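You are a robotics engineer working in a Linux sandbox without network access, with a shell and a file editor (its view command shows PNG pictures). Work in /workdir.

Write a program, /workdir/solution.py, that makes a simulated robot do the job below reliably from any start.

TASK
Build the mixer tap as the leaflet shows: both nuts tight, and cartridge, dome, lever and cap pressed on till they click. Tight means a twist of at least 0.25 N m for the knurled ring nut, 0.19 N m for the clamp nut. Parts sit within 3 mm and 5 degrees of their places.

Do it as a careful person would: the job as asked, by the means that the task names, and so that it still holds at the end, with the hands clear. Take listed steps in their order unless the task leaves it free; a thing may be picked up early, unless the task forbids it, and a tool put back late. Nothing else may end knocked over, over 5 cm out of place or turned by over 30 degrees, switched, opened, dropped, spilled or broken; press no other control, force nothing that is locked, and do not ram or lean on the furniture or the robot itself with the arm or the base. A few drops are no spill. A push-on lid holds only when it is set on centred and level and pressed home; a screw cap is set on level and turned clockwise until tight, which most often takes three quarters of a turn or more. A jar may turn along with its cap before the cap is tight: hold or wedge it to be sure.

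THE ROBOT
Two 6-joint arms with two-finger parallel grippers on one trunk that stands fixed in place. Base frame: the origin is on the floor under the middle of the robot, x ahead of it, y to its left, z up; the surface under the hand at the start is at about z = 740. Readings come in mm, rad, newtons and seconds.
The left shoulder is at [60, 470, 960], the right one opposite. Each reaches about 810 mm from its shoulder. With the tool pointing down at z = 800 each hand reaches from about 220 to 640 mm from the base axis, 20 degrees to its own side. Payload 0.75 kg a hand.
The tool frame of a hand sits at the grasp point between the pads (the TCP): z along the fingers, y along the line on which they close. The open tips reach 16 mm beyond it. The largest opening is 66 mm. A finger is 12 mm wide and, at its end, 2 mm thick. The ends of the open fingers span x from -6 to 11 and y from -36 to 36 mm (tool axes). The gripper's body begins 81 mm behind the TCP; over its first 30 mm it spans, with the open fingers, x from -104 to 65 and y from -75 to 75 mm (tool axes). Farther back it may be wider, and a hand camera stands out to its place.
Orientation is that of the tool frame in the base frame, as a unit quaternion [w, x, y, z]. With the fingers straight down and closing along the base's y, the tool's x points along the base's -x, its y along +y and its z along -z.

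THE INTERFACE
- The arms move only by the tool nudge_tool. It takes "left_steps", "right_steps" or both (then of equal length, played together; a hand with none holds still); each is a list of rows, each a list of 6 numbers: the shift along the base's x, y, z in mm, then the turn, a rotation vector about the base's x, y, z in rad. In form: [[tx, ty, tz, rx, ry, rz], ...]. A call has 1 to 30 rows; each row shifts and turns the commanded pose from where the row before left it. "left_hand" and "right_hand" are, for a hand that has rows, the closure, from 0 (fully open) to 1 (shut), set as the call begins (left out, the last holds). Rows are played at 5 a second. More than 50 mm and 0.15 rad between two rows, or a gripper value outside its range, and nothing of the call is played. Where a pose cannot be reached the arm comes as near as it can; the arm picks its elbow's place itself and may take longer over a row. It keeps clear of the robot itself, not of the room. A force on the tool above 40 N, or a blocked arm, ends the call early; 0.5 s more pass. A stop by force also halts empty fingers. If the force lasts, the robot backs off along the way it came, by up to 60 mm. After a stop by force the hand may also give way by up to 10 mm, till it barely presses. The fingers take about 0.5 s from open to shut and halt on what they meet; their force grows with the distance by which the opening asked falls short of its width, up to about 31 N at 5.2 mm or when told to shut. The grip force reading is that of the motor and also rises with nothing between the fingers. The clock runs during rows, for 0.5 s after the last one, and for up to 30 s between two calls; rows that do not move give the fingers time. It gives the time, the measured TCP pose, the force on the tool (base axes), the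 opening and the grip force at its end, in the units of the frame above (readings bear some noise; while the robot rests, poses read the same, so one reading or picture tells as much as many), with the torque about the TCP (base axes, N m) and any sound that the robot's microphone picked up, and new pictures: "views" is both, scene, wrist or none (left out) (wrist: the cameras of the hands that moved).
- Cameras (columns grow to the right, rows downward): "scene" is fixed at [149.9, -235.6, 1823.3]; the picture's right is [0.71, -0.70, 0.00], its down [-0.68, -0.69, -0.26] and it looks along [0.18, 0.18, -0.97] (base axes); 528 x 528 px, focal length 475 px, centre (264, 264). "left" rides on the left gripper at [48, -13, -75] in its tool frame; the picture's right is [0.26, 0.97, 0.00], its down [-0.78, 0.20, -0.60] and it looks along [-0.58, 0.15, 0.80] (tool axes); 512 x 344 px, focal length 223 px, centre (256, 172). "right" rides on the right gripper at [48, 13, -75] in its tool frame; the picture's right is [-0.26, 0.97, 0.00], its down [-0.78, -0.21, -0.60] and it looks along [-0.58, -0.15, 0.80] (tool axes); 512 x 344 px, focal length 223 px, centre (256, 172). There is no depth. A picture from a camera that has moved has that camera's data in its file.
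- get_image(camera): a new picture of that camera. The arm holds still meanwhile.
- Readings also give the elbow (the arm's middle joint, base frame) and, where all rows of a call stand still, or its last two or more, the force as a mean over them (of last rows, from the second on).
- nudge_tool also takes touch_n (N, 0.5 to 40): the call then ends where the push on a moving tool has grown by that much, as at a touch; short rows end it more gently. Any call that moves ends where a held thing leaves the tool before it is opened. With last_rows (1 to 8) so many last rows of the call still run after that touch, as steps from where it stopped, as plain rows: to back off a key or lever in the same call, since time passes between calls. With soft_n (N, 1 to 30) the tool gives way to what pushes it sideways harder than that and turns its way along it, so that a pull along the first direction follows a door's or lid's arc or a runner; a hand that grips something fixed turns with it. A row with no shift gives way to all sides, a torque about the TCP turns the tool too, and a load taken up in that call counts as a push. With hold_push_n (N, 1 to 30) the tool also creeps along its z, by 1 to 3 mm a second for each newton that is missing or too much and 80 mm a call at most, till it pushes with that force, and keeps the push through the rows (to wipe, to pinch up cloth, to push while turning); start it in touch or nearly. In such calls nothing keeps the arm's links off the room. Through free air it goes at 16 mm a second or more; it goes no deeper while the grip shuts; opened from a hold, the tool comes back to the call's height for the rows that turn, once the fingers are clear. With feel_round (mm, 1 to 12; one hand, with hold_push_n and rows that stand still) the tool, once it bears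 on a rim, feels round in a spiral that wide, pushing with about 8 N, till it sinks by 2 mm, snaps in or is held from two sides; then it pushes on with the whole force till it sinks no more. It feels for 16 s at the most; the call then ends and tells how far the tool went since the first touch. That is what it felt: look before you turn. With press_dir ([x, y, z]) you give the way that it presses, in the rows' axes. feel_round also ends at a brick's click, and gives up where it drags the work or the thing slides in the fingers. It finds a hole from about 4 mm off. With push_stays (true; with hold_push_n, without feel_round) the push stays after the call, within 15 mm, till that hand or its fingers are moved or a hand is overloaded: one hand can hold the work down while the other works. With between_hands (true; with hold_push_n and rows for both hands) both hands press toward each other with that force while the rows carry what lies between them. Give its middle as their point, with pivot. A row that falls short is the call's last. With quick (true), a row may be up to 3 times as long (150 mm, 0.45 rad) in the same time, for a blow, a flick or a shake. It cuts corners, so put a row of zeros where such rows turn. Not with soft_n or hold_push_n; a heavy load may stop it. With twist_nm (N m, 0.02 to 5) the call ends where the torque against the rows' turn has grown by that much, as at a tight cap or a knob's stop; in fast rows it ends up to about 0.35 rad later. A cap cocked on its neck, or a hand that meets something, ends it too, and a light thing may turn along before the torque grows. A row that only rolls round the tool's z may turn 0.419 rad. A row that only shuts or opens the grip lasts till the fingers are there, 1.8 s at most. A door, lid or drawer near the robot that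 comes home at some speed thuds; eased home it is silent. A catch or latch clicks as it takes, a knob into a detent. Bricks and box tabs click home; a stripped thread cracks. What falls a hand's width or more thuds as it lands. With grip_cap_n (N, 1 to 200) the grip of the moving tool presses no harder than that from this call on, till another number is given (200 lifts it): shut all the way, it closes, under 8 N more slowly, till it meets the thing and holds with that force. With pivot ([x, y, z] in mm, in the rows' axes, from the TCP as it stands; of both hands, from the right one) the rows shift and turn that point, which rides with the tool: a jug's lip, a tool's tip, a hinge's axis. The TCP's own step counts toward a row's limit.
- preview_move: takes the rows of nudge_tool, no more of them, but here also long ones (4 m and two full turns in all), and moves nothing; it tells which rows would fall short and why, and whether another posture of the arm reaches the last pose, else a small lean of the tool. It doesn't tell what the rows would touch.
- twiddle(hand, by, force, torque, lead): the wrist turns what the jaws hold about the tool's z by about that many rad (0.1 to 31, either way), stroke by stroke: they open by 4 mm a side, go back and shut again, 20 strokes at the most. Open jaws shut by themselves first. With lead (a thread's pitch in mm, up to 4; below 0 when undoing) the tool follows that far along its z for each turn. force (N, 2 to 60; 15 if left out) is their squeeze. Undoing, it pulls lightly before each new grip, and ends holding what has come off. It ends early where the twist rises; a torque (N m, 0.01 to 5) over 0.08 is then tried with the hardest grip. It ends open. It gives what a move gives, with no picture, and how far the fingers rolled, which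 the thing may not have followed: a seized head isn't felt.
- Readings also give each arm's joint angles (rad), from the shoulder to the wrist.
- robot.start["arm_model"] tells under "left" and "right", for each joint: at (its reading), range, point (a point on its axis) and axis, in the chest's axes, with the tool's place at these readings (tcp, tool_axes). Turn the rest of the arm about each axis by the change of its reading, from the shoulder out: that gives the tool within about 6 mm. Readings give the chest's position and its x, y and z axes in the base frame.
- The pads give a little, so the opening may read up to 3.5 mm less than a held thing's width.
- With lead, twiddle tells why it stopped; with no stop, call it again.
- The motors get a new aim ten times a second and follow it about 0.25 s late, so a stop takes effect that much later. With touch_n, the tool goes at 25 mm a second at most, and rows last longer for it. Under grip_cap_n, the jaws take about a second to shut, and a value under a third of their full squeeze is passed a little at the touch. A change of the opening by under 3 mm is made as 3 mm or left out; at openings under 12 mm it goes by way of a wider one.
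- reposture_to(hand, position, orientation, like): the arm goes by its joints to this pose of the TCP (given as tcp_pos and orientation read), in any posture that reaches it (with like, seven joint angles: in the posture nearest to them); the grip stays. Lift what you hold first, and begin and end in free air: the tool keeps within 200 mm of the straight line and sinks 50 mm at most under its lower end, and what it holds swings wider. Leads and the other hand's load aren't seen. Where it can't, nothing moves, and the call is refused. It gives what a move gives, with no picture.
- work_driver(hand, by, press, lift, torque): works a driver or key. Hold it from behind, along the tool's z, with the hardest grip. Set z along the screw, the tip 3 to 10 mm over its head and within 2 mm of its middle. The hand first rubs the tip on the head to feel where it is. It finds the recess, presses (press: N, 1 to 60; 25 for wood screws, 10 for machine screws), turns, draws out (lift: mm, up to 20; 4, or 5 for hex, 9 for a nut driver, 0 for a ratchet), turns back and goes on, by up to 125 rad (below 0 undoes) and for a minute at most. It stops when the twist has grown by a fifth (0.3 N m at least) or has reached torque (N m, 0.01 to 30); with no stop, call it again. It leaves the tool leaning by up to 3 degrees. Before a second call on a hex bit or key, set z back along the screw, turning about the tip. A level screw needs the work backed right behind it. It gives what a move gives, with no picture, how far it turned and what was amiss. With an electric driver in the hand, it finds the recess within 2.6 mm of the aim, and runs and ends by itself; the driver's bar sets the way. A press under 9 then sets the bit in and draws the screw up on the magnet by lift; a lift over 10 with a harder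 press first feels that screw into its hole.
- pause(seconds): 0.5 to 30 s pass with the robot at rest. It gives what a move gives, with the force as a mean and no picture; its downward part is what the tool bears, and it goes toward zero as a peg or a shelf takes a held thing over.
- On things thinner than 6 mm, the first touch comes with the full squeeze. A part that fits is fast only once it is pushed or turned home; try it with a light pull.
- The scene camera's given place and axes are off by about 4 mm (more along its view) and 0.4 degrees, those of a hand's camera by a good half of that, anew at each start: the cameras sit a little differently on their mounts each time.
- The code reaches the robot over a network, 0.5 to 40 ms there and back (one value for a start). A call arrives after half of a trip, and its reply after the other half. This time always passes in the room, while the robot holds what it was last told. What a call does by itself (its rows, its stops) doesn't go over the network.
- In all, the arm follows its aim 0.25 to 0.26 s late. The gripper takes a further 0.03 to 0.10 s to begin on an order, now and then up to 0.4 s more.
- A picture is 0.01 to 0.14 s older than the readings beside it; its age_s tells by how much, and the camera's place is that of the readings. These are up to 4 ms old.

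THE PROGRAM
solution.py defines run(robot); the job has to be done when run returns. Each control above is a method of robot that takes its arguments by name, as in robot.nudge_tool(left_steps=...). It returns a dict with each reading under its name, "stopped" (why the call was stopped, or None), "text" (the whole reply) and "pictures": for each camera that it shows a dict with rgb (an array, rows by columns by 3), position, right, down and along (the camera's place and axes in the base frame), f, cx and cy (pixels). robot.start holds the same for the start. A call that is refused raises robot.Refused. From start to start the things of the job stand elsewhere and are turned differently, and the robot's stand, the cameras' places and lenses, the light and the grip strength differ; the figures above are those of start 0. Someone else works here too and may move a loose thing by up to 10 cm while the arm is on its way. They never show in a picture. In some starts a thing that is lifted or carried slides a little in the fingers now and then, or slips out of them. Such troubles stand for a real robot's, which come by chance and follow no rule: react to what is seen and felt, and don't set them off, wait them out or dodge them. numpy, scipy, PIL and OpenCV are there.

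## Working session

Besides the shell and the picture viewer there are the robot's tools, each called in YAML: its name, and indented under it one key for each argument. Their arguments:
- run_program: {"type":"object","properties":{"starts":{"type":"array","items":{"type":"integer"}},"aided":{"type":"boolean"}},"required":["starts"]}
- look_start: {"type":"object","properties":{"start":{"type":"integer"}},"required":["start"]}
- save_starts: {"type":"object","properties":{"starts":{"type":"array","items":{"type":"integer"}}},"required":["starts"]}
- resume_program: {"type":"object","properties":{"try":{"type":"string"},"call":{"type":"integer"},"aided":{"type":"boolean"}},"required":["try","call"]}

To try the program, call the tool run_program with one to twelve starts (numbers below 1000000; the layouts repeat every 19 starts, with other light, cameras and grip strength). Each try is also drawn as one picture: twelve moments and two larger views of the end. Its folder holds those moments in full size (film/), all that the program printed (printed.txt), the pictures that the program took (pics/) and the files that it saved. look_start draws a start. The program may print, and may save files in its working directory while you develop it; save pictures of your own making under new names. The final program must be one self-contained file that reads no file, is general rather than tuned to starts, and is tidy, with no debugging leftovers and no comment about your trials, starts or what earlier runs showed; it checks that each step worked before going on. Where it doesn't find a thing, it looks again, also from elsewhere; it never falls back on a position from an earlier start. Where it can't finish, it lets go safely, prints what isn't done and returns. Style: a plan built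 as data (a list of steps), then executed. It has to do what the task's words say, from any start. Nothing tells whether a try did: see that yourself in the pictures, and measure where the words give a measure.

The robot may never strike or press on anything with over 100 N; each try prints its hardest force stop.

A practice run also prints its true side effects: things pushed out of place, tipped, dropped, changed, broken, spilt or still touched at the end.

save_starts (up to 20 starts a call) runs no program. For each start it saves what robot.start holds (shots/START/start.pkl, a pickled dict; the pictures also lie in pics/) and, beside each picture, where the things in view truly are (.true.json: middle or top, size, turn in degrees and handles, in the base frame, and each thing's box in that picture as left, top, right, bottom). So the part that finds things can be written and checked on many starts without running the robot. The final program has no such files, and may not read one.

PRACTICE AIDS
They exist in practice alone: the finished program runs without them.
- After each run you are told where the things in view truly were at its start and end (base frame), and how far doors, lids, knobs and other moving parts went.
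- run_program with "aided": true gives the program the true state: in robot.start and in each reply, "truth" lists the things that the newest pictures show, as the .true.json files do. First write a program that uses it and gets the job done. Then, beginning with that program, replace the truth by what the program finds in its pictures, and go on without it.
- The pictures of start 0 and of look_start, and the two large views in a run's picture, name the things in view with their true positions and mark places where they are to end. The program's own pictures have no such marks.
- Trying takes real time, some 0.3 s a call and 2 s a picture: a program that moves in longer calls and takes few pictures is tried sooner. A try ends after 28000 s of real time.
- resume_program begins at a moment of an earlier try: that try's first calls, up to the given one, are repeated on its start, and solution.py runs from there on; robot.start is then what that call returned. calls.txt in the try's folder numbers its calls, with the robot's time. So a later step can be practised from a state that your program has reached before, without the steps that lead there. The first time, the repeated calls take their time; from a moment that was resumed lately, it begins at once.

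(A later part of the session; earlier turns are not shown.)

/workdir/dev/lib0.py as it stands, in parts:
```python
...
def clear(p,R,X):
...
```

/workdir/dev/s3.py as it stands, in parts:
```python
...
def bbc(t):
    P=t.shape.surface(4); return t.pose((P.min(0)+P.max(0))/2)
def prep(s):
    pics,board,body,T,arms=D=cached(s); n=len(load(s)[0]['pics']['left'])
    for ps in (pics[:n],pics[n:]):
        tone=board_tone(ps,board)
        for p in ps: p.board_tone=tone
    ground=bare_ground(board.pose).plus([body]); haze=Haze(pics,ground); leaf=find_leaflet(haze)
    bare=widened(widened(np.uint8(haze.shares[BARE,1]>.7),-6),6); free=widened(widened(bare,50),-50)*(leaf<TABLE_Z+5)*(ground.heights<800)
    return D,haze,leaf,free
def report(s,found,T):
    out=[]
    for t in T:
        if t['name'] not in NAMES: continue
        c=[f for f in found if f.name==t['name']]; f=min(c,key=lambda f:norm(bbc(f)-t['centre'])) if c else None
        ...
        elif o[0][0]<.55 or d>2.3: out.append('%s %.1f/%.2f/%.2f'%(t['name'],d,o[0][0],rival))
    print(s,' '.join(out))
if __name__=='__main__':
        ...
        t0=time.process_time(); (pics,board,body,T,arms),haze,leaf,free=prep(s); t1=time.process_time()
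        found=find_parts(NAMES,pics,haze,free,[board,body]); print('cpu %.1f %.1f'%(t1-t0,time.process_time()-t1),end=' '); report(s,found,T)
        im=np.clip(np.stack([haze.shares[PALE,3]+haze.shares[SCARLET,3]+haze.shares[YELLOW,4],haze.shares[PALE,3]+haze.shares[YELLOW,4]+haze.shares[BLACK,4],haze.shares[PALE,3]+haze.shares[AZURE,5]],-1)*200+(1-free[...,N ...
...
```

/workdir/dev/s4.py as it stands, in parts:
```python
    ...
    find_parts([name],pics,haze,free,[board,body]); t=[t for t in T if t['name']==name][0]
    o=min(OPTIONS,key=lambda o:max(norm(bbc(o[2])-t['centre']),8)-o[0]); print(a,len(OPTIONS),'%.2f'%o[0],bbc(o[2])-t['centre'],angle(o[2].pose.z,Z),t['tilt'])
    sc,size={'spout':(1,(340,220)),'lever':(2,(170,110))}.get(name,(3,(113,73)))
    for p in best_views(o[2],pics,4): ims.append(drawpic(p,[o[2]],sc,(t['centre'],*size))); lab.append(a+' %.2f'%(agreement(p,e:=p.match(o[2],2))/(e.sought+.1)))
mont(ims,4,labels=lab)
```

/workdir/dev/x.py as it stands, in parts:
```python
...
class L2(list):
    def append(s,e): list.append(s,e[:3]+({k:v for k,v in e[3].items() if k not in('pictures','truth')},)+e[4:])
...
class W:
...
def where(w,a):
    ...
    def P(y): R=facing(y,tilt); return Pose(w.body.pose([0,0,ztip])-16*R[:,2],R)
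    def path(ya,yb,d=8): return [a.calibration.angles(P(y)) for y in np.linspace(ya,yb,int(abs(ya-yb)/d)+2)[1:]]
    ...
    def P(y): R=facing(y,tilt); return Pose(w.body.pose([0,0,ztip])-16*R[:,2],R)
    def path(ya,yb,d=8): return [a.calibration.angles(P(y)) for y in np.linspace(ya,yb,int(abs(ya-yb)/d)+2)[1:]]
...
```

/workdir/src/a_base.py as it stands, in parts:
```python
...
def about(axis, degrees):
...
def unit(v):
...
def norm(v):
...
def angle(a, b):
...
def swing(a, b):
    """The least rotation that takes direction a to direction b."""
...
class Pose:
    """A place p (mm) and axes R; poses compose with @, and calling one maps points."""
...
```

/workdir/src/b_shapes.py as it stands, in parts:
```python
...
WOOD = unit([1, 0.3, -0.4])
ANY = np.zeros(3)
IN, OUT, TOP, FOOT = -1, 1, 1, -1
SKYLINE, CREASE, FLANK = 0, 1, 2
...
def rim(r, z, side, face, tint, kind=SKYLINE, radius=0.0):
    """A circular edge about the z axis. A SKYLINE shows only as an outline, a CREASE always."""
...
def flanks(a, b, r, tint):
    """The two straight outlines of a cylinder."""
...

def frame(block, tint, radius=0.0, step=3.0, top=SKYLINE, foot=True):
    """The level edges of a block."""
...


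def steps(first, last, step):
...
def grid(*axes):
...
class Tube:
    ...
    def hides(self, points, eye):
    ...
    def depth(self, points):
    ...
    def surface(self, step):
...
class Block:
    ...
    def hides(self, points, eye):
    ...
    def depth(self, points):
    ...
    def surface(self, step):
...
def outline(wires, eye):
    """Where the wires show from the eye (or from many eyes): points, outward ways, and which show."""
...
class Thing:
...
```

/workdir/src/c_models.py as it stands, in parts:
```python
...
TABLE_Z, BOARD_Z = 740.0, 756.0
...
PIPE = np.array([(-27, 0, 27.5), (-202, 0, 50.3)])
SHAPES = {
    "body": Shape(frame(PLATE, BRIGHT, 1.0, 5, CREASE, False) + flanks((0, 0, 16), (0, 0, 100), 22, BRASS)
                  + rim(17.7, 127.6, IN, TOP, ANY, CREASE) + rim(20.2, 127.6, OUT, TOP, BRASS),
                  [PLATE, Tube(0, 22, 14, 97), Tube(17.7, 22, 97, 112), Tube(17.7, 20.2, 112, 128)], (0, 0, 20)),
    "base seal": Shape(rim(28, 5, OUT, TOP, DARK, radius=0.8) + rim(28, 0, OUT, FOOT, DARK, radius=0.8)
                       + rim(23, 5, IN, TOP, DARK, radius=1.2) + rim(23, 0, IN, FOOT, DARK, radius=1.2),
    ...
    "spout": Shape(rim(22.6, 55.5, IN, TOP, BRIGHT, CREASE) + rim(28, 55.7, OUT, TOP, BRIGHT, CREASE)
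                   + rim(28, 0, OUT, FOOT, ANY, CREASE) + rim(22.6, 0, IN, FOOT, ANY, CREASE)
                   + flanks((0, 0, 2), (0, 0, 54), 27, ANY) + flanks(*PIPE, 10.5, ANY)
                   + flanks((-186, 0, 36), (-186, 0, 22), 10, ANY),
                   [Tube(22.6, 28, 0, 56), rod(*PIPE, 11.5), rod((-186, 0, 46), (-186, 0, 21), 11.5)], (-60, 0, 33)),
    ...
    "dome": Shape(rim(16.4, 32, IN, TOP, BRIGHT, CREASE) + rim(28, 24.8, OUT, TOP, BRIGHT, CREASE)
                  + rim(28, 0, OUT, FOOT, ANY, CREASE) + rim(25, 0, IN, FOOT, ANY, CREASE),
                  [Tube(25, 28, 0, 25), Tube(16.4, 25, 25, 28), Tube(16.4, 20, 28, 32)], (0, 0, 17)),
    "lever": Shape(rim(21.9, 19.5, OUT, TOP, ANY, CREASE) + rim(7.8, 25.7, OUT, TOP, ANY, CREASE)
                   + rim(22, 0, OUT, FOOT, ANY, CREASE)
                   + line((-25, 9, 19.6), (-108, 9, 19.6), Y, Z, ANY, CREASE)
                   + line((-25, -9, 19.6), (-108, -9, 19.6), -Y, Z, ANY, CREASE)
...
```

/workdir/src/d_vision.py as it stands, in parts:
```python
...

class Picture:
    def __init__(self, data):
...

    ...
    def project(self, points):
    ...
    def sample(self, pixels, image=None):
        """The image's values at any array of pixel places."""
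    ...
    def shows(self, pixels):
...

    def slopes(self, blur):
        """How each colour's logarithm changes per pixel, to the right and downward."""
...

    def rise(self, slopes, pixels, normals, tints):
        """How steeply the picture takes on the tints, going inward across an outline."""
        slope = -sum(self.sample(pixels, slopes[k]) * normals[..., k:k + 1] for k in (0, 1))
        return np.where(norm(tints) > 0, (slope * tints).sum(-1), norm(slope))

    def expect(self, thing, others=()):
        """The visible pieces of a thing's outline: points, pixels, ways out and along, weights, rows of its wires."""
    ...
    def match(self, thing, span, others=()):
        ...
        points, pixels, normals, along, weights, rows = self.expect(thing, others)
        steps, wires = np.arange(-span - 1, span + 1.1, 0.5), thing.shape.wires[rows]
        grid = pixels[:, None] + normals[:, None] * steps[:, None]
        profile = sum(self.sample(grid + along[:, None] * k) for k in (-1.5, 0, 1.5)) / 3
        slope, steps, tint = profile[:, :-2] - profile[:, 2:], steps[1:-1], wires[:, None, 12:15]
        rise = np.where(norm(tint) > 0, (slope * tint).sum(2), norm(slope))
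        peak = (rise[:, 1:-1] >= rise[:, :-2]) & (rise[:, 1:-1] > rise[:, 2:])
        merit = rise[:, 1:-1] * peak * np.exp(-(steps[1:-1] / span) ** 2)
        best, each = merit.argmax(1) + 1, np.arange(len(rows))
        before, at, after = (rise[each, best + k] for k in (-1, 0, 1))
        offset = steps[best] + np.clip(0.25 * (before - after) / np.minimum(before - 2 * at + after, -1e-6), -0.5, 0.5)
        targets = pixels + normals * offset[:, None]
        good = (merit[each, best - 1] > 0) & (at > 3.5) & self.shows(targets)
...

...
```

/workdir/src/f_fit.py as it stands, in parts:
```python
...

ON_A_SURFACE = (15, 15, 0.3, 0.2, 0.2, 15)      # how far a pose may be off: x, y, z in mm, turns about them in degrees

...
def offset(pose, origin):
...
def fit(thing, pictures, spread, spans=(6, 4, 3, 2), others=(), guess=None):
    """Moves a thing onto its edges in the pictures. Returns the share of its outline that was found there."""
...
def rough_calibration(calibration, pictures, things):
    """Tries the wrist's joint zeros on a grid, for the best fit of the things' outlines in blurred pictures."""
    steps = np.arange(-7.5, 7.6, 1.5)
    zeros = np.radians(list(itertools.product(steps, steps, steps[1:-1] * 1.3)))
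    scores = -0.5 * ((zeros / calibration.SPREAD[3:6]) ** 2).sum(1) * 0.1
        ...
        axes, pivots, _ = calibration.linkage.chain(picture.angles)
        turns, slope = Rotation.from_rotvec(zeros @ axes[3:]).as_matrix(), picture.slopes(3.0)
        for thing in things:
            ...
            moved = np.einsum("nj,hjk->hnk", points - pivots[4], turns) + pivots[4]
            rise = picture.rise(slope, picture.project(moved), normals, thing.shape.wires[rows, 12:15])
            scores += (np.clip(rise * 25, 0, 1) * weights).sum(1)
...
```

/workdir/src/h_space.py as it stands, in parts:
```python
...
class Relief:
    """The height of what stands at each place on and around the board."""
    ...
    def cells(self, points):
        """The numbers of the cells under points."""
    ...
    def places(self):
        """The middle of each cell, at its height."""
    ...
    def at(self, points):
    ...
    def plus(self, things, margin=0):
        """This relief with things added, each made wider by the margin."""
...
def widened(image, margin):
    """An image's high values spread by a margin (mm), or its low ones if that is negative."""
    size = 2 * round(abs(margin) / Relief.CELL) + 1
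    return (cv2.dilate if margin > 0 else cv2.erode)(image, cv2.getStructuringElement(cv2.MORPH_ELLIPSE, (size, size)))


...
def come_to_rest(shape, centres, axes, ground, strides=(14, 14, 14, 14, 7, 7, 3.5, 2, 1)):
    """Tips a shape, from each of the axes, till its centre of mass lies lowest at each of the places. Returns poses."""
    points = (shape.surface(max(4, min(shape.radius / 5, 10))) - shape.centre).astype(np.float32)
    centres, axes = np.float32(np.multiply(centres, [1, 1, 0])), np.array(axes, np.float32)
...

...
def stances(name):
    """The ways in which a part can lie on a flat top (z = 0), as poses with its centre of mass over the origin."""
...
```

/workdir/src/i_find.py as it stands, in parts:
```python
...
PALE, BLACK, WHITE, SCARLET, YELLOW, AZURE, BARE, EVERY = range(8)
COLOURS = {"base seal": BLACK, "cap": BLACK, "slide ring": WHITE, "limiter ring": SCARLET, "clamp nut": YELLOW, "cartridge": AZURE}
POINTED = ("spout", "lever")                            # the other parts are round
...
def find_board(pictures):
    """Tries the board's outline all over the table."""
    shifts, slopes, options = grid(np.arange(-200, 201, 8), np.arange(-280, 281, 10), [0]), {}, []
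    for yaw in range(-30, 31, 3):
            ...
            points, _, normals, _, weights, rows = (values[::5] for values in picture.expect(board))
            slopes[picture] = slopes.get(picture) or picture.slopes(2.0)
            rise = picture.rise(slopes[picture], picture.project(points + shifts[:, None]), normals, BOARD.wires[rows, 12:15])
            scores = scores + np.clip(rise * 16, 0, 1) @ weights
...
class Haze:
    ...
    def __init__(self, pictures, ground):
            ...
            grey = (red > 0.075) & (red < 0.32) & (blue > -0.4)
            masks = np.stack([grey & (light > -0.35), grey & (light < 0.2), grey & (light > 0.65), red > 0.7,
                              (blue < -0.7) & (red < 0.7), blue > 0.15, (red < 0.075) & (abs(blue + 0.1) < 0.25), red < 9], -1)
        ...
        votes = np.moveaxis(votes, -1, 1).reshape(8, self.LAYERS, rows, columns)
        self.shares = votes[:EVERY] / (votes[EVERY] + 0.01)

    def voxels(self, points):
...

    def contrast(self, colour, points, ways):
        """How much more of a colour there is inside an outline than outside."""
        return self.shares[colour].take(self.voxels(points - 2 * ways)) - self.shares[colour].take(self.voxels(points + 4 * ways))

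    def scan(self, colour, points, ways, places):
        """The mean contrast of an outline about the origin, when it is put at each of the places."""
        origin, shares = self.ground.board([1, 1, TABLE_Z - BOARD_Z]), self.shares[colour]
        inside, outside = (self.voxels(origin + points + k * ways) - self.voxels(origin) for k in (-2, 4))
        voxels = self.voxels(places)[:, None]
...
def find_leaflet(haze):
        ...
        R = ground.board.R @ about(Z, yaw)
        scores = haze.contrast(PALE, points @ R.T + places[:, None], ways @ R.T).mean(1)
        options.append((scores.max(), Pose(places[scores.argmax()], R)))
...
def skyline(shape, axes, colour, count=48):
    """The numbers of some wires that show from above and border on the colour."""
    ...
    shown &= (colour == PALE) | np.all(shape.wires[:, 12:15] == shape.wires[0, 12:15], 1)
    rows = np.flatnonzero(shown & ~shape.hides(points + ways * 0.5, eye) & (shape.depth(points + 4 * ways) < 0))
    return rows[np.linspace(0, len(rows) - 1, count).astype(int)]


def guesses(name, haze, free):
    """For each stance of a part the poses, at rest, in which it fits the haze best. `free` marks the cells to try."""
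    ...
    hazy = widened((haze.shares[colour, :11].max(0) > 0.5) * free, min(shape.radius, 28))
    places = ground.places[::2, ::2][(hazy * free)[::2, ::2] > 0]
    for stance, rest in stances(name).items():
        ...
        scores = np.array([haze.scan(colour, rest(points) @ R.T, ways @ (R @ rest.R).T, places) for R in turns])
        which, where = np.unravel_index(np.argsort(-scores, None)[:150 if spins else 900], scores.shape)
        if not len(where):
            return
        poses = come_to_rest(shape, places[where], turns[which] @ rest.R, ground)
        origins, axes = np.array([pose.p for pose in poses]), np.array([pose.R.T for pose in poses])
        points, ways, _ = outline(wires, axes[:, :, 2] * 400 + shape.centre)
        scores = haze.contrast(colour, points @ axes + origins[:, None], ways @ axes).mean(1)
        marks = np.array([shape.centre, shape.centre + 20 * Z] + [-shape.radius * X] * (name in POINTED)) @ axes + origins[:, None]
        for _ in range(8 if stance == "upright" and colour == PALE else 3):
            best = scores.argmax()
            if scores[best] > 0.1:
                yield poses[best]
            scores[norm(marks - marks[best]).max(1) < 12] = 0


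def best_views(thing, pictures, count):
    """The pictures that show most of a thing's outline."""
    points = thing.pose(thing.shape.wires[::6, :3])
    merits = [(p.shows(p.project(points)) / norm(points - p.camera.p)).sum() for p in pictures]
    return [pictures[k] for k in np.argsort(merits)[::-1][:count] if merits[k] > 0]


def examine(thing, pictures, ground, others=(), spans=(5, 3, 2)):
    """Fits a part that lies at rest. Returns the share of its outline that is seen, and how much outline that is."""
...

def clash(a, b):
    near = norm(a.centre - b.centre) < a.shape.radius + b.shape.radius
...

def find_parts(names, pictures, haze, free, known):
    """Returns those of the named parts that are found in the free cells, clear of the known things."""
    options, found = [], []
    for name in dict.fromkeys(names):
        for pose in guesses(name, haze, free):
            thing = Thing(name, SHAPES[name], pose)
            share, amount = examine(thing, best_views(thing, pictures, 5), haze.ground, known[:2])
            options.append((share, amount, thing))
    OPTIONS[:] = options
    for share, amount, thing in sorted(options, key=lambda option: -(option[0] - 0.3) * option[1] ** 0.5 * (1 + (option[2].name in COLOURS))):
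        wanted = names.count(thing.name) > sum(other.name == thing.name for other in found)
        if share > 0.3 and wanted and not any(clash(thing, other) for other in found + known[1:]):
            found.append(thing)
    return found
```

```bash
cd /workdir; export OMP_NUM_THREADS=1 OPENBLAS_NUM_THREADS=1
sed -i 's/^ON_A_SURFACE = (15, 15, 0.3, 0.2, 0.2, 15)   /ON_A_SURFACE = (15, 15, 0.01, 0.001, 0.001, 15)/' src/f_fit.py
python3 - <<'E'
s=open('src/i_find.py').read()
s=s.replace("masks = np.stack([grey & (light > -0.35),","masks = np.stack([(red > 0.075) & (red < 0.6) & (blue > -0.7),")
s=s.replace('''    def contrast(self, colour, points, ways):
        """How much more of a colour there is inside an outline than outside."""
        return self.shares[colour].take(self.voxels(points - 2 * ways)) - self.shares[colour].take(self.voxels(points + 4 * ways))
''','''    def contrast(self, colour, points, ways, across=((-2.5, 4),)):
        """How much more of a colour there is inside an outline than outside."""
        inside, outside = (sum(self.shares[colour].take(self.voxels(points + k * ways)) for k in side) for side in zip(*across))
        return (inside - outside).mean(-1) / len(across)
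''').replace("ways @ R.T).mean(1)","ways @ R.T)").replace("for k in (-2, 4))","for k in (-2.5, 4))")
a=s.index("        poses = come_to_rest(shape, places[where]"); b=s.index('def best_views')
s=s[:a]+'''        poses = come_to_rest(shape, places[where], turns[which] @ rest.R, ground)
        scores = haze.rate(colour, shape, wires, poses)
        marks = np.array([pose([shape.centre, shape.centre + 20 * Z] + [-shape.radius * X] * (name in POINTED)) for pose in poses])
        for _ in range(7 if stance == "upright" and colour == PALE else 3):
            best = scores.argmax()
            if scores[best] > 0.08:
                pose = poses[best]
                for stride in (3, 1.5):
                    near = grid(*[[-stride, 0, stride]] * 2, [-1, 0, 1] if spins else [0])
                    axes = [about(Z, k * stride * 80 / shape.radius) @ pose.R for k in near[:, 2]]
                    near = come_to_rest(shape, pose(shape.centre) + near, axes, ground, (8, 8, 4, 2, 1))
                    pose = near[haze.rate(colour, shape, wires, near).argmax()]
                yield pose
            scores[norm(marks - marks[best]).max(1) < 12] = 0


'''+s[b:]
s=s.replace('''    def scan(self, colour''','''    def rate(self, colour, shape, wires, poses):
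        origins, axes = np.array([pose.p for pose in poses]), np.array([pose.R.T for pose in poses])
        points, ways, _ = outline(wires, axes[:, :, 2] * 400 + shape.centre)
        return self.contrast(colour, points @ axes + origins[:, None], ways @ axes, ((-1.5, 2), (-3.5, 5)))

    def scan(self, colour''')
s=s.replace("    rows = np.flatnonzero(shown & ~shape.hides(points + ways * 0.5, eye) & (shape.depth(points + 4 * ways) < 0))\n    return rows[np.linspace(0, len(rows) - 1, count).astype(int)]",
"    rows = np.flatnonzero(shown & ~shape.hides(points + ways * 0.5, eye) & (shape.depth(points + 4 * ways) < 0))\n    lengths = np.cumsum(shape.wires[rows, 17])\n    return rows[np.searchsorted(lengths, np.linspace(0, lengths[-1], count, endpoint=False))]")
open('src/i_find.py','w').write(s)
s=open('src/b_shapes.py').read()
s=s.replace('''def frame(block''','''def faint(wires):
    """Edges of chrome that mirrors what it stands on count for less."""
    return [rows * np.r_[np.ones(17), 0.4] for rows in wires]


def frame(block''')
open('src/b_shapes.py','w').write(s)
s=open('src/c_models.py').read()
s=s.replace('''+ rim(28, 0, OUT, FOOT, ANY, CREASE) + rim(22.6, 0, IN, FOOT, ANY, CREASE)
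                   + flanks((0, 0, 2), (0, 0, 54), 27, ANY) + flanks(*PIPE, 10.5, ANY)''','''+ faint(rim(28, 0, OUT, FOOT, ANY, CREASE) + rim(22.6, 0, IN, FOOT, ANY, CREASE))
                   + faint(flanks((0, 0, 2), (0, 0, 54), 27, ANY)) + flanks(*PIPE, 10.5, ANY)''')
s=s.replace("+ rim(28, 0, OUT, FOOT, ANY, CREASE) + rim(25, 0, IN, FOOT, ANY, CREASE),","+ faint(rim(28, 0, OUT, FOOT, ANY, CREASE) + rim(25, 0, IN, FOOT, ANY, CREASE)),").replace("+ rim(22, 0, OUT, FOOT, ANY, CREASE)\n","+ faint(rim(22, 0, OUT, FOOT, ANY, CREASE))\n")
open('src/c_models.py','w').write(s)
s=open('dev/s3.py').read().replace("P=t.shape.surface(4); return t.pose((P.min(0)+P.max(0))/2)","P=t.shape.surface(4); return t.pose((P.min(0)+P.max(0))/2+[1.5*(t.name=='spout'),0,0])")
open('dev/s3.py','w').write(s)
E
cat > dev/all.sh <<'E'
# usage: all.sh script starts...
export OMP_NUM_THREADS=1 OPENBLAS_NUM_THREADS=1; sc=$1; shift; A=();B=();k=0
for s in "$@"; do if ((k%2)); then A+=($s); else B+=($s); fi; k=$((k+1)); done
python3 /workdir/dev/$sc ${A[@]} > /tmp/o2 2>&1 & python3 /workdir/dev/$sc ${B[@]} 2>&1; wait; cat /tmp/o2
E
bash dev/all.sh s0.py $(seq 19 28) | awk '{printf "%s ",$4}'; bash dev/all.sh s3.py $(seq 19 28)
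```

```text
0.72 0.71 0.75 0.75 0.68 0.66 0.72 0.63 0.72 0.68 0.70 0.68 0.72 0.69 0.75 0.66 0.70 0.70 0.67 0.69 cpu 4.6 17.7 19 
   BAD base ring d999.0 tilt 0/0 sh 0.00 near [0.73] spout 2.1/0.41/0.28 
   BAD ring nut d307.5 tilt 2/25 sh 0.78 near [] dome 0.6/0.49/0.25 
   BAD cap d999.0 tilt 0/53 sh 0.00 near [0.24 0.2  0.26 0.12]
cpu 4.2 15.8 21 spout 1.3/0.48/0.37 ring nut 1.1/0.52/0.96
cpu 4.7 20.5 23 
   BAD limiter ring d1.1 tilt 26/32 sh 0.68 near [0.68]
cpu 5.0 16.4 25 spout 2.7/0.56/0.31 
   BAD cap d1.6 tilt 90/54 sh 0.55 near [0.38 0.38 0.39 0.55]
cpu 4.4 16.4 27 
cpu 4.8 18.6 20 
cpu 4.3 17.5 22 
cpu 4.6 16.1 24 
   BAD spout d3.2 tilt 7/90 sh 0.36 near [0.36]
cpu 4.7 18.5 26 ring nut 2.3/0.58/0.93 cartridge 0.9/0.51/0.05
cpu 4.5 16.8 28 base seal 0.5/0.51/0.24
```

```bash
cd /workdir; export OMP_NUM_THREADS=1 OPENBLAS_NUM_THREADS=1
sed -i "s/'lever':(2,(170,110))}/'lever':(2,(170,110)),'cap':(6,(56,36))}/; s/max(norm(bbc(o\[2\])-t\['centre'\]),8)-o\[0\])/max(norm(bbc(o[2])-t['centre']),8)-o[0]+abs(angle(o[2].pose.z,Z)-t['tilt'])\/30)/" dev/s4.py
python3 dev/s4.py 19:cap 25:cap "19:ring nut" "21:ring nut"
```

```text
19:cap 9 0.24 [ 2.93 -0.27 -0.28] 52.38094018254441 53
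25:cap 9 0.55 [ 0.45  1.02 -1.13] 90.28683429620827 54
19:ring nut 10 0.42 [125.71  28.45   5.17] 30.231008563781852 25
21:ring nut 10 0.52 [ 0.74 -0.59 -0.63] 28.468365651504755 27
```

View /tmp/a.png

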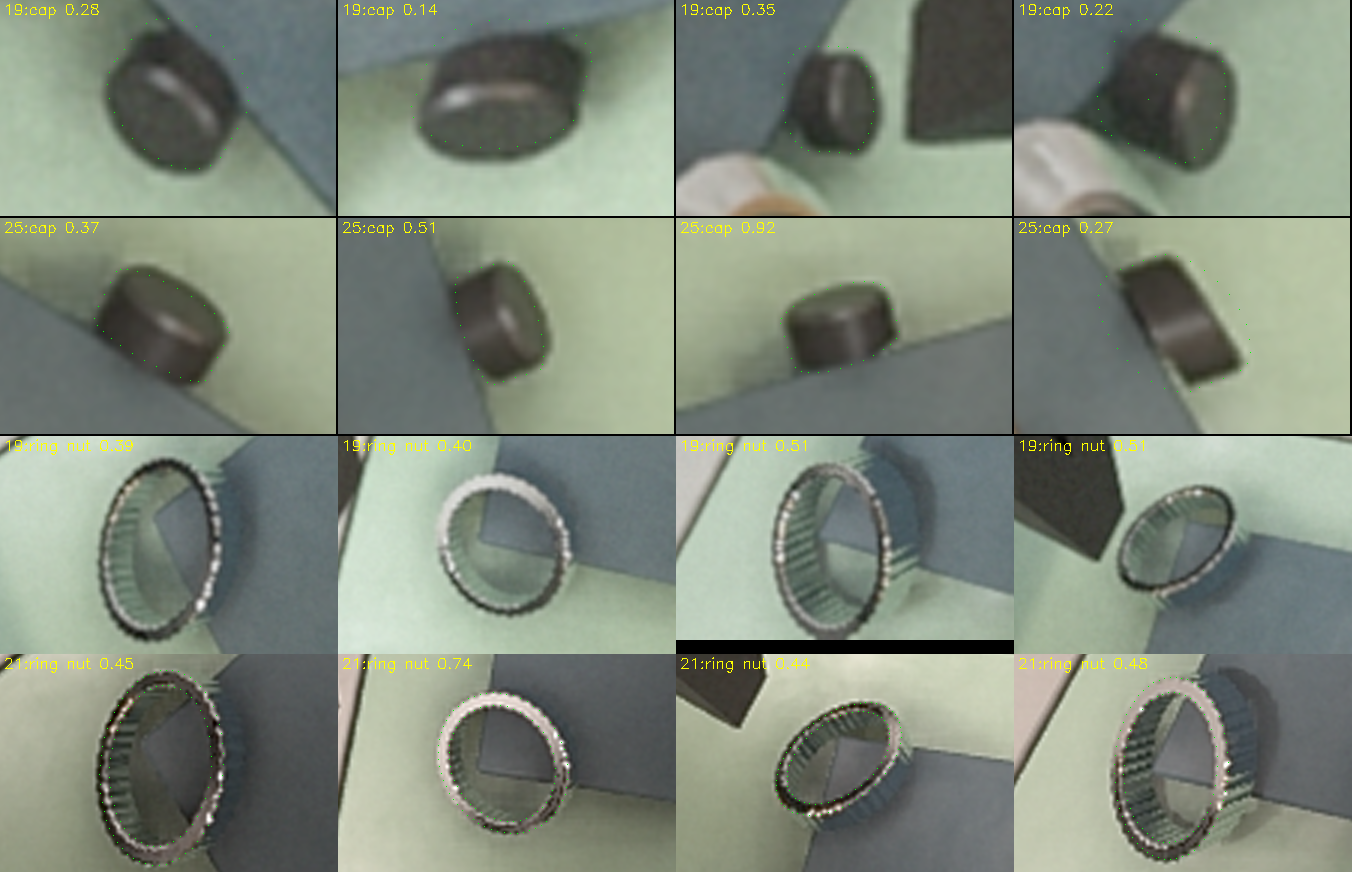

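```bash
cd /workdir; export OMP_NUM_THREADS=1 OPENBLAS_NUM_THREADS=1
python3 - <<'E'
import re
s=open('src/b_shapes.py').read()
s=s.replace("ANY = np.zeros(3)","METAL = np.array([12, -12, 0])   # lighter or darker, but less green than the board and the table\nANY = np.zeros(3)")
open('src/b_shapes.py','w').write(s)
s=open('src/c_models.py').read()
for name in ("base ring","spout","ring nut","dome"):
    a=s.index('"%s": Shape'%name); b=s.index('[Tube',a); s=s[:a]+s[a:b].replace('BRIGHT','METAL')+s[b:]
s=s.replace("rim(21.9, 19.5, OUT, TOP, ANY","rim(21.9, 19.5, OUT, TOP, METAL").replace("Z, ANY, CREASE)","Z, METAL, CREASE)").replace("flanks(*PIPE, 10.5, ANY)","flanks(*PIPE, 10.5, METAL)")
open('src/c_models.py','w').write(s)
s=open('src/d_vision.py').read()
s=s.replace('''class Picture:''','''def tinted(slopes, tints):
    """How much of a change in colour goes toward the tints."""
    return np.minimum(norm(slopes), np.where(norm(tints) > 0, (slopes * tints).sum(-1), np.inf))


class Picture:''')
s=s.replace("        return np.where(norm(tints) > 0, (slope * tints).sum(-1), norm(slope))","        return tinted(slope, tints)")
s=s.replace("        rise = np.where(norm(tint) > 0, (slope * tint).sum(2), norm(slope))","        rise = tinted(slope, tint)")
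s=s.replace("    def slopes(self, blur):","    @functools.lru_cache(24)\n    def slopes(self, blur):")
s=s.replace('''    def rise(self, slopes, pixels, normals, tints):''','''    def rise(self, blur, pixels, normals, tints):''').replace("self.sample(pixels, slopes[k])","self.sample(pixels, self.slopes(blur)[k])")
s=s.replace("steps, wires = np.arange","offsets, wires = np.arange").replace("normals[:, None] * steps[:, None]","normals[:, None] * offsets[:, None]").replace("slope, steps, tint = profile[:, :-2] - profile[:, 2:], steps[1:-1],","slope, offsets, tint = profile[:, :-2] - profile[:, 2:], offsets[1:-1],").replace("(steps[1:-1] / span)","(offsets[1:-1] / span)").replace("offset = steps[best] +","across = offsets[best] +").replace("normals * offset[:, None]","normals * across[:, None]").replace("grid = pixels","places = pixels").replace("self.sample(grid +","self.sample(places +")
open('src/d_vision.py','w').write(s)
s=open('src/f_fit.py').read()
s=s.replace("turns, slope = Rotation.from_rotvec(zeros @ axes[3:]).as_matrix(), picture.slopes(3.0)","turns = Rotation.from_rotvec(zeros @ axes[3:]).as_matrix()").replace("picture.rise(slope,","picture.rise(3.0,").replace("    steps = np.arange(-7.5, 7.6, 1.5)\n    zeros = np.radians(list(itertools.product(steps, steps, steps[1:-1] * 1.3)))","    degrees = np.arange(-7.5, 7.6, 1.5)\n    zeros = np.radians(grid(degrees, degrees, degrees[1:-1] * 1.3))")
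open('src/f_fit.py','w').write(s)
s=open('src/h_space.py').read()
s=s.replace("shape.surface(max(4, min(shape.radius / 5, 10)))","shape.surface(min(shape.radius / 6, 10))")
open('src/h_space.py','w').write(s)
s=open('src/i_find.py').read()
s=s.replace("shifts, slopes, options = grid(np.arange(-200, 201, 8), np.arange(-280, 281, 10), [0]), {}, []","shifts, options = grid(np.arange(-200, 201, 8), np.arange(-280, 281, 10), [0]), []").replace("            slopes[picture] = slopes.get(picture) or picture.slopes(2.0)\n","").replace("picture.rise(slopes[picture],","picture.rise(2.0,")
a=s.index("        for _ in range(7 if stance"); b=s.index('def best_views')
s=s[:a]+'''        for _ in range(6 if stance == "upright" and colour == PALE else 2 + (stance == "upright" or name in POINTED)):
            best = scores.argmax()
            if scores[best] > 0.06:
                yield poses[best]
            scores[norm(marks - marks[best]).max(1) < 12] = 0


'''+s[b:]
a=s.index("def examine("); b=s.index('def clash')
s=s[:a]+'''def sharpness(shape, poses, pictures):
    """For each of many poses of a shape, how well the pictures show its outline there."""
    wires = shape.wires[::1 + len(shape.wires) // 90]
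    origins, axes = np.array([pose.p for pose in poses])[:, None], np.array([pose.R.T for pose in poses])
    found, sought = 0, 1
    for picture in pictures:
        eyes = np.array([pose.inv(picture.camera.p) for pose in poses])
        points, ways, shown = outline(wires, eyes)
        middle = len(poses) // 2
        shown &= ~shape.hides(points[middle] + ways[middle] * 0.5, eyes[middle])
        pixels = picture.project(points @ axes + origins)
        normals = unit(picture.project((points + ways * 0.1) @ axes + origins) - pixels)
        rise, weights = np.maximum(picture.rise(1.3, pixels, normals, wires[:, 12:15]), 0), shown * picture.shows(pixels) * wires[:, 17]
        found, sought = found + (rise / (rise + 0.08) * weights).sum(1), sought + weights.sum(1)
    return found / sought


def polish(thing, pictures, ground, strides=(3, 3, 1.5)):
    """Slides and turns a part, at rest, to where its outline is sharpest."""
    shape = thing.shape
    for stride in strides:
        spins = thing.name in POINTED or abs(thing.pose.z[2]) < 0.3
        near = grid([-stride, 0, stride], [-stride, 0, stride], [-stride, 0, stride] if spins else [0])
        axes = [about(Z, k * 80 / shape.radius) @ thing.pose.R for k in near[:, 2]]
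        poses = come_to_rest(shape, thing.centre + near, axes, ground, (8, 8, 4, 2, 1))
        thing.pose = poses[sharpness(shape, poses, pictures).argmax()]


def examine(thing, pictures, ground, others=()):
    """Fits a part that lies at rest. Returns the share of its outline that is seen, and how much outline that is."""
    polish(thing, pictures, ground)
    gaps = (points := thing.pose(thing.shape.surface(4)))[:, 2] - ground.at(points)
    flat = np.ptp(ground.at(points[gaps < 1.5])) < 1 or angle(thing.pose.z, Z) < 1.5
    share = fit(thing, pictures, (3, 3, 0.2, 0.1, 0.1, 5) if flat else (3, 3, 1.5, 4, 4, 5), (3, 2, 2), others)
    return share, sum(p.expect(thing, others)[4].sum() for p in pictures)


'''+s[b:]
a=s.index("def find_parts(")
s=s[:a]+'''def find_parts(names, pictures, haze, free, known):
    """Returns those of the named parts that are found in the free cells, clear of the known things."""
    found = []
    for coloured in (True, False):
        options, taken = [], Relief(haze.ground.board).plus(known[1:] + found, 6).heights > TABLE_Z
        for name in (name for name in dict.fromkeys(names) if (name in COLOURS) == coloured):
            for pose in guesses(name, haze, free * ~taken):
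                thing = Thing(name, SHAPES[name], pose)
                if not any(clash(thing, other) for other in known[1:] + found):
                    options.append((*examine(thing, best_views(thing, pictures, 5), haze.ground, known[:2]), thing))
        OPTIONS.extend(options)
        for share, amount, thing in sorted(options, key=lambda option: (0.3 - option[0]) * option[1] ** 0.4):
            wanted = names.count(thing.name) > sum(other.name == thing.name for other in found)
            if share > 0.3 and wanted and not any(clash(thing, other) for other in known[1:] + found):
                found.append(thing)
    return found
'''
open('src/i_find.py','w').write(s)
s=open('dev/s3.py').read().replace("        found=find_parts(","        OPTIONS.clear(); found=find_parts(")
s=s.replace("    print(s,' '.join(out))","""    for n in ('base ring','ring nut'):
        t=[t for t in T if t['name']==n][0]; out.append('|'+'/'.join('%.2f'%max([o[0] for o in OPTIONS if o[2].name==m and norm(o[2].centre-t['centre'])<6]+[0]) for m in ('base ring','ring nut')))
    print(s,' '.join(out))""")
open('dev/s3.py','w').write(s)
s=open('dev/s4.py').read().replace("    find_parts(","    OPTIONS.clear(); find_parts("); open('dev/s4.py','w').write(s)
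E
bash dev/all.sh s3.py $(seq 19 28)
```

```text
cpu 5.6 22.8 19 spout 2.4/0.41/0.32 
   BAD ring nut d999.0 tilt 0/25 sh 0.00 near [] dome 1.0/0.52/0.26 |0.74/0.72 |0.00/0.00
cpu 5.8 18.6 21 spout 1.9/0.44/0.41 |0.88/0.75 |0.54/0.79
cpu 4.1 17.8 23 base seal 0.3/0.54/0.23 spout 1.3/0.44/0.37 dome 0.6/0.48/0.25 lever 0.7/0.44/0.32 |0.78/0.56 |0.53/0.64
cpu 4.4 16.7 25 
   BAD spout d5.4 tilt 3/0 sh 0.44 near [0.44 0.29] |0.81/0.67 |0.65/0.69
cpu 5.5 17.4 27 spout 1.0/0.53/0.32 |0.86/0.71 |0.55/0.83
cpu 5.5 22.9 20 spout 0.9/0.38/0.32 dome 0.3/0.53/0.32 |0.80/0.61 |0.68/0.64
cpu 5.0 15.3 22 spout 0.7/0.49/0.31 
   BAD clamp nut d0.8 tilt 27/35 sh 0.30 near [0.3] |0.81/0.58 |0.60/0.77
cpu 5.4 21.6 24 
   BAD spout d19.5 tilt 90/90 sh 0.43 near [] dome 2.0/0.42/0.23 |0.67/0.58 |0.48/0.76
cpu 5.4 22.1 26 spout 1.7/0.52/0.31 cartridge 0.7/0.51/0.05 |0.64/0.39 |0.53/0.69
cpu 4.6 17.2 28 base seal 0.5/0.51/0.23 spout 0.6/0.53/0.23 dome 0.6/0.53/0.30 |0.64/0.43 |0.62/0.61
```

```bash
cd /workdir; export OMP_NUM_THREADS=1 OPENBLAS_NUM_THREADS=1
sed -i "s/'spout':(1,(340,220))/'spout':(2,(300,150))/; s/best_views(o\[2\],pics,4)/best_views(o[2],pics,2 if name=='spout' else 4)/; s/^mont(ims,4/mont(ims,2 if name=='spout' else 4/" dev/s4.py
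python3 dev/s4.py "22:clamp nut" 23:lever; cp /tmp/a.png /tmp/b.png;  python3 dev/s4.py 25:spout 20:spout
python3 - <<'E'
import sys; sys.path.insert(0,'/workdir/dev')
from s3 import *
D,haze,leaf,free=prep(19); t=[t for t in D[3] if t['name']=='ring nut'][0]; c=haze.ground.cells(t['centre']); i,j=divmod(c,480)
print(haze.shares[PALE,:8,i-16:i+16,j-16:j+16].max((1,2)),free[i,j])
a,b=cv2.imread('/tmp/a.png'),cv2.imread('/tmp/b.png'); cv2.imwrite('/tmp/a.png',np.vstack([a,b[:,:a.shape[1]]]))
E
```

```text
22:clamp nut 7 0.30 [-0.42  0.58  0.29] 27.350077442184666 35
23:lever 15 0.44 [-0.17 -0.09  0.62] 0.03539601707416082 0
25:spout 15 0.44 [ 3.55  0.76 -4.05] 3.2648557014151094 0
20:spout 15 0.38 [ 0.57 -0.69 -0.16] 0.26567659565881624 0
[0.8  0.99 0.99 0.99 0.99 0.99 0.99 0.99] 1
```

View /tmp/a.png

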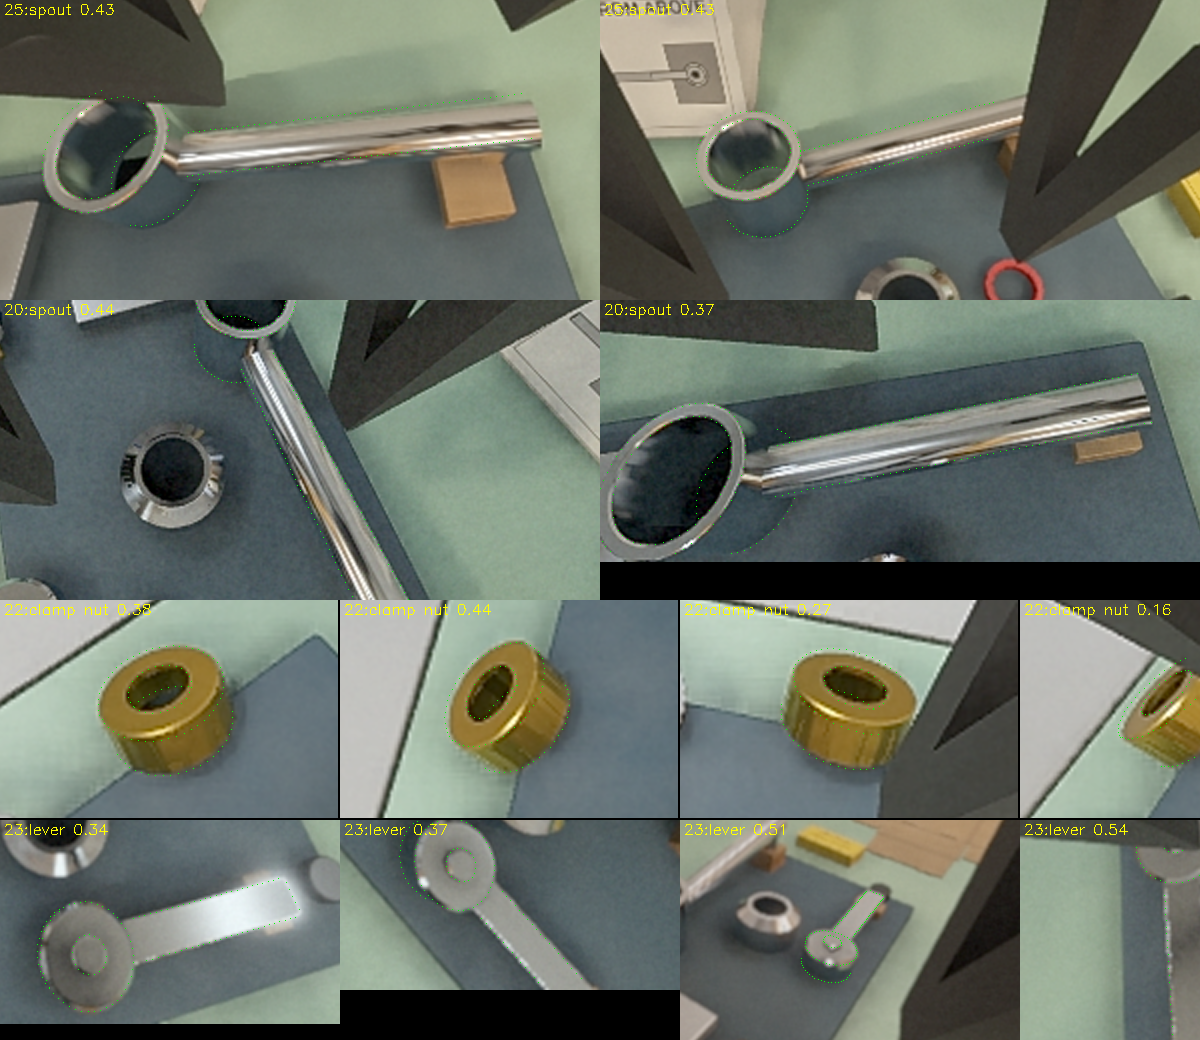

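```bash
cd /workdir; export OMP_NUM_THREADS=1 OPENBLAS_NUM_THREADS=1
python3 - <<'E'
s=open('src/b_shapes.py').read()
s=s.replace('''def faint(wires):''','''def posed(wires, pose):
    return [np.c_[pose(rows[:, :3]), (rows[:, 3:12].reshape(-1, 3) @ pose.R.T).reshape(-1, 9), rows[:, 12:]] for rows in wires]


def faint(wires):''').replace("np.r_[np.ones(17), 0.4]","np.r_[np.ones(17), 0.25]")
open('src/b_shapes.py','w').write(s)
s=open('src/c_models.py').read()
s=s.replace("                   + flanks((-186, 0, 36)","                   + posed(rim(11.3, 0, OUT, TOP, METAL), Pose(PIPE[1], swing(Z, PIPE[1] - PIPE[0])))\n                   + flanks((-186, 0, 36)").replace("flanks(*PIPE, 10.5, METAL)","flanks(*PIPE, 11, METAL)")
open('src/c_models.py','w').write(s)
s=open('src/i_find.py').read()
s=s.replace("def polish(thing, pictures, ground, strides=(3, 3, 1.5)):","def polish(thing, pictures, ground):").replace("    for stride in strides:\n        spins","    for stride in (8, 8, 4) * (thing.name in POINTED) + (3, 3, 1.5):\n        spins")
s=s.replace("axes = [about(Z, k * 80 / shape.radius)","axes = [about(Z, k * 50 / shape.radius)")
a=s.index("    gaps = (points :="); b=s.index("    return share, sum(p.expect")
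s=s[:a]+'''    if lies_flat(thing):
        share = fit(thing, pictures, (3, 3, 0.2, 0.1, 0.1, 5), (3, 2, 2), others)
    else:
        share = fit(thing, pictures, (3, 3, 2, 6, 6, 6), (5, 4, 3, 2, 2), others)
'''+s[b:]
s=s.replace("def examine(",'''def lies_flat(thing):
    return any(abs(angle(thing.pose.z, Z) - angle(rest.z, Z)) < 1.5 for rest in stances(thing.name).values())


def examine(''')
s=s.replace("    for coloured in (True, False):","    for family in (COLOURS, POINTED, [name for name in names if name not in [*COLOURS, *POINTED]]):").replace("if (name in COLOURS) == coloured","if name in family")
s=s.replace("        options, taken = [], Relief(haze.ground.board).plus(known[1:] + found, 6).heights > TABLE_Z","        options, taken = [], Relief(haze.ground.board).plus(known[1:] + found, 6).heights > TABLE_Z")
s=s.replace("range(6 if stance == \"upright\" and colour == PALE else 2 + (stance == \"upright\" or name in POINTED))","range(2 + (stance == \"upright\") * (1 + 2 * (colour == PALE)))").replace(".max(1) < 12] = 0",".max(1) < max(12, shape.radius / 3)] = 0")
s=s.replace("        self.shares = votes[:EVERY] / (votes[EVERY] + 0.01)","        self.shares = votes[:EVERY] / (votes[EVERY] + 0.01)\n        self.shares[PALE] *= TABLE_Z + self.LAYER * np.arange(self.LAYERS)[:, None, None] > ground.heights - 2")
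open('src/i_find.py','w').write(s)
E
bash dev/all.sh s3.py $(seq 19 28)
```

```text
cpu 5.9 18.6 19 
   BAD spout d11.4 tilt 179/90 sh 0.40 near [0.38] 
   BAD ring nut d999.0 tilt 0/25 sh 0.00 near [] |0.74/0.72 |0.00/0.00
cpu 4.9 17.0 21 
   BAD spout d11.5 tilt 179/90 sh 0.36 near [0.3] |0.88/0.75 |0.00/0.80
cpu 4.3 22.3 23 base seal 0.3/0.54/0.23 
   BAD spout d3.8 tilt 1/0 sh 0.44 near [0.44] dome 0.6/0.48/0.32 lever 0.7/0.44/0.32 |0.78/0.56 |0.53/0.63
cpu 5.8 28.6 25 
   BAD spout d2.9 tilt 103/0 sh 0.34 near [0.12 0.34] |0.81/0.67 |0.65/0.69
cpu 5.7 20.7 27 
   BAD spout d3.9 tilt 2/0 sh 0.46 near [0.46 0.34] |0.86/0.71 |0.55/0.83
cpu 4.7 16.5 20 
   BAD spout d6.1 tilt 3/0 sh 0.36 near [] dome 0.3/0.54/0.35 |0.80/0.61 |0.68/0.64
cpu 4.6 18.1 22 
   BAD spout d3.1 tilt 2/0 sh 0.47 near [0.47 0.33] |0.81/0.58 |0.60/0.77
cpu 4.1 18.9 24 
   BAD spout d6.6 tilt 90/90 sh 0.39 near [] dome 1.8/0.49/0.23 |0.67/0.58 |0.48/0.76
cpu 5.8 24.6 26 spout 2.6/0.52/0.33 cartridge 0.7/0.51/0.06 |0.64/0.39 |0.54/0.69
cpu 6.2 22.5 28 base seal 0.5/0.51/0.23 
   BAD spout d5.8 tilt 3/0 sh 0.43 near [0.43 0.29] dome 0.6/0.54/0.35 |0.64/0.43 |0.60/0.61
```

```bash
cd /workdir; export OMP_NUM_THREADS=1 OPENBLAS_NUM_THREADS=1
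sed -i 's/+ faint(flanks((0, 0, 2), (0, 0, 54), 27, ANY)) + flanks(\*PIPE, 11, METAL)/+ flanks((0, 0, 2), (0, 0, 54), 23, METAL) + flanks(*PIPE, 9.5, METAL)/' src/c_models.py
cat > /tmp/t.py <<'E'
import sys; sys.path.insert(0,'/workdir/dev')
from s3 import *
for s in (19,21,24,20,25):
    D,haze,leaf,free=prep(s); pics,board,body,T,arms=D; t=[t for t in T if t['name']=='spout'][0]; sh=SHAPES['spout']; out=[]
    for pose in guesses('spout',haze,free):
        th=Thing('spout',sh,pose); r=haze.rate(PALE,sh,sh.wires[skyline(sh,pose.R,PALE)],[pose])[0]
        out.append((r,'%.2f d%.0f t%.0f z%+.1f'%(r,norm(bbc(th)-t['centre']),angle(pose.z,Z),pose.z[0])))
    print(s,t['tilt'],' | '.join(o[1] for o in sorted(out)[::-1][:6]))
    if s==19:
        t=[t for t in T if t['name']=='ring nut'][0]; sh=SHAPES['ring nut']; P=come_to_rest(sh,t['centre']+grid([-2,0,2],[-2,0,2],[0]),[np.eye(3)]*9,haze.ground)
        print([round(angle(p.z,Z)) for p in P],P[4](sh.centre)-t['centre'],haze.rate(PALE,sh,sh.wires[skyline(sh,np.eye(3),PALE)],P))
        print([(board.pose.inv(p(sh.centre))[:2].round(),round(angle(p.z,Z)),haze.rate(PALE,sh,sh.wires[skyline(sh,p.R,PALE)],[p])) for p in guesses('ring nut',haze,free)])
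E
python3 /tmp/t.py
```

```text
19 90 0.49 d633 t90 z+0.5 | 0.44 d427 t90 z-1.0 | 0.41 d507 t90 z+1.0 | 0.41 d379 t90 z+1.0 | 0.33 d385 t178 z+0.0 | 0.27 d425 t176 z+0.1
[25, 24, 23, 26, 25, 25, 26, 25, 25] [-0.    0.    0.26] [0.31 0.3  0.2  0.49 0.47 0.23 0.46 0.49 0.29]
[(array([-91.,  21.]), 0, array([0.82], dtype=float32)), (array([-51., 209.]), 0, array([0.28], dtype=float32)), (array([ 49., 209.]), 0, array([0.28], dtype=float32)), (array([ 25., 357.]), 21, array([0.19], dtype=float32)), (array([-51., 125.]), 0, array([0.18], dtype=float32)), (array([ -15., -407.]), 90, array([0.53], dtype=float32)), (array([  -7., -451.]), 90, array([0.52], dtype=float32))]
21 90 0.45 d596 t91 z+0.3 | 0.45 d392 t90 z+1.0 | 0.37 d491 t90 z-1.0 | 0.29 d386 t90 z+1.0 | 0.25 d412 t176 z-0.1 | 0.24 d136 t177 z-0.0
24 90 0.53 d607 t91 z+0.5 | 0.52 d30 t90 z-0.1 | 0.43 d338 t90 z-0.1 | 0.42 d526 t172 z+0.1 | 0.40 d375 t90 z+0.2 | 0.35 d545 t178 z+0.0
20 0 0.54 d594 t90 z+0.5 | 0.54 d4 t1 z-0.0 | 0.45 d343 t90 z+1.0 | 0.42 d438 t174 z+0.1 | 0.40 d81 t7 z-0.1 | 0.39 d60 t13 z+0.1
25 0 0.54 d602 t90 z+0.5 | 0.53 d5 t3 z+0.0 | 0.50 d363 t90 z+1.0 | 0.48 d382 t90 z+1.0 | 0.47 d474 t90 z+1.0 | 0.44 d154 t3 z-0.0
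```

```bash
cd /workdir; export OMP_NUM_THREADS=1 OPENBLAS_NUM_THREADS=1
python3 - <<'E'
s=open('src/h_space.py').read()
s=s.replace("    return (cv2.dilate if margin > 0 else cv2.erode)(image, cv2.getStructuringElement(cv2.MORPH_ELLIPSE, (size, size)))","    disc = cv2.getStructuringElement(cv2.MORPH_ELLIPSE, (size, size))\n    return (cv2.dilate if margin > 0 else cv2.erode)(image, disc, borderValue=0)")
open('src/h_space.py','w').write(s)
s=open('src/i_find.py').read()
s=s.replace("[:150 if spins else 900]","[:200 if spins else 2000]")
s=s.replace("    found = []\n    for family","    found = []\n    haze.shares[:BARE] *= free\n    for family")
s=s.replace("    places = ground.places[::2, ::2][(hazy * free)[::2, ::2] > 0]","    places = ground.places[::2, ::2][(hazy * free)[::2, ::2] > 0]")
open('src/i_find.py','w').write(s)
s=open('dev/s3.py').read()
s=s.replace("free=widened(widened(bare,50),-50)*(leaf<TABLE_Z+5)*(ground.heights<800)","free=widened(widened(bare,50),-58)*(widened(np.float32(leaf),3)<TABLE_Z+1)*(ground.heights<800)")
open('dev/s3.py','w').write(s)
E
bash dev/all.sh s3.py $(seq 19 28)
```

```text
cpu 4.2 22.3 19 
   BAD spout d999.0 tilt 0/90 sh 0.00 near [] |0.74/0.72 |0.56/0.75
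cpu 4.1 23.0 21 
   BAD spout d506.8 tilt 179/90 sh 0.36 near [] 
   BAD ring nut d999.0 tilt 0/27 sh 0.00 near [] |0.88/0.75 |0.00/0.00
cpu 3.9 20.3 23 base seal 0.3/0.54/0.23 
   BAD spout d4.8 tilt 1/0 sh 0.50 near [0.5] dome 0.6/0.48/0.32 lever 0.7/0.44/0.32 |0.78/0.56 |0.53/0.63
cpu 3.9 21.0 25 
   BAD spout d4.8 tilt 1/0 sh 0.70 near [0.7] |0.81/0.67 |0.65/0.69
cpu 3.9 22.1 27 spout 3.0/0.57/0.39 |0.86/0.71 |0.55/0.83
cpu 4.2 22.7 20 
   BAD spout d3.1 tilt 1/0 sh 0.47 near [0.47] dome 0.3/0.54/0.36 |0.80/0.61 |0.68/0.64
cpu 4.1 21.8 22 spout 2.8/0.58/0.43 |0.81/0.58 |0.60/0.77
cpu 3.9 19.9 24 
   BAD spout d528.3 tilt 176/90 sh 0.34 near [] 
   BAD ring nut d999.0 tilt 0/0 sh 0.00 near [] dome 1.8/0.49/0.30 |0.67/0.58 |0.00/0.00
cpu 4.0 20.2 26 
   BAD spout d7.3 tilt 0/0 sh 0.57 near [] cartridge 0.7/0.51/0.05 |0.64/0.39 |0.54/0.69
cpu 4.1 21.8 28 base seal 0.5/0.51/0.27 
   BAD spout d4.0 tilt 1/0 sh 0.54 near [0.54] dome 0.6/0.54/0.23 |0.64/0.43 |0.64/0.61
```

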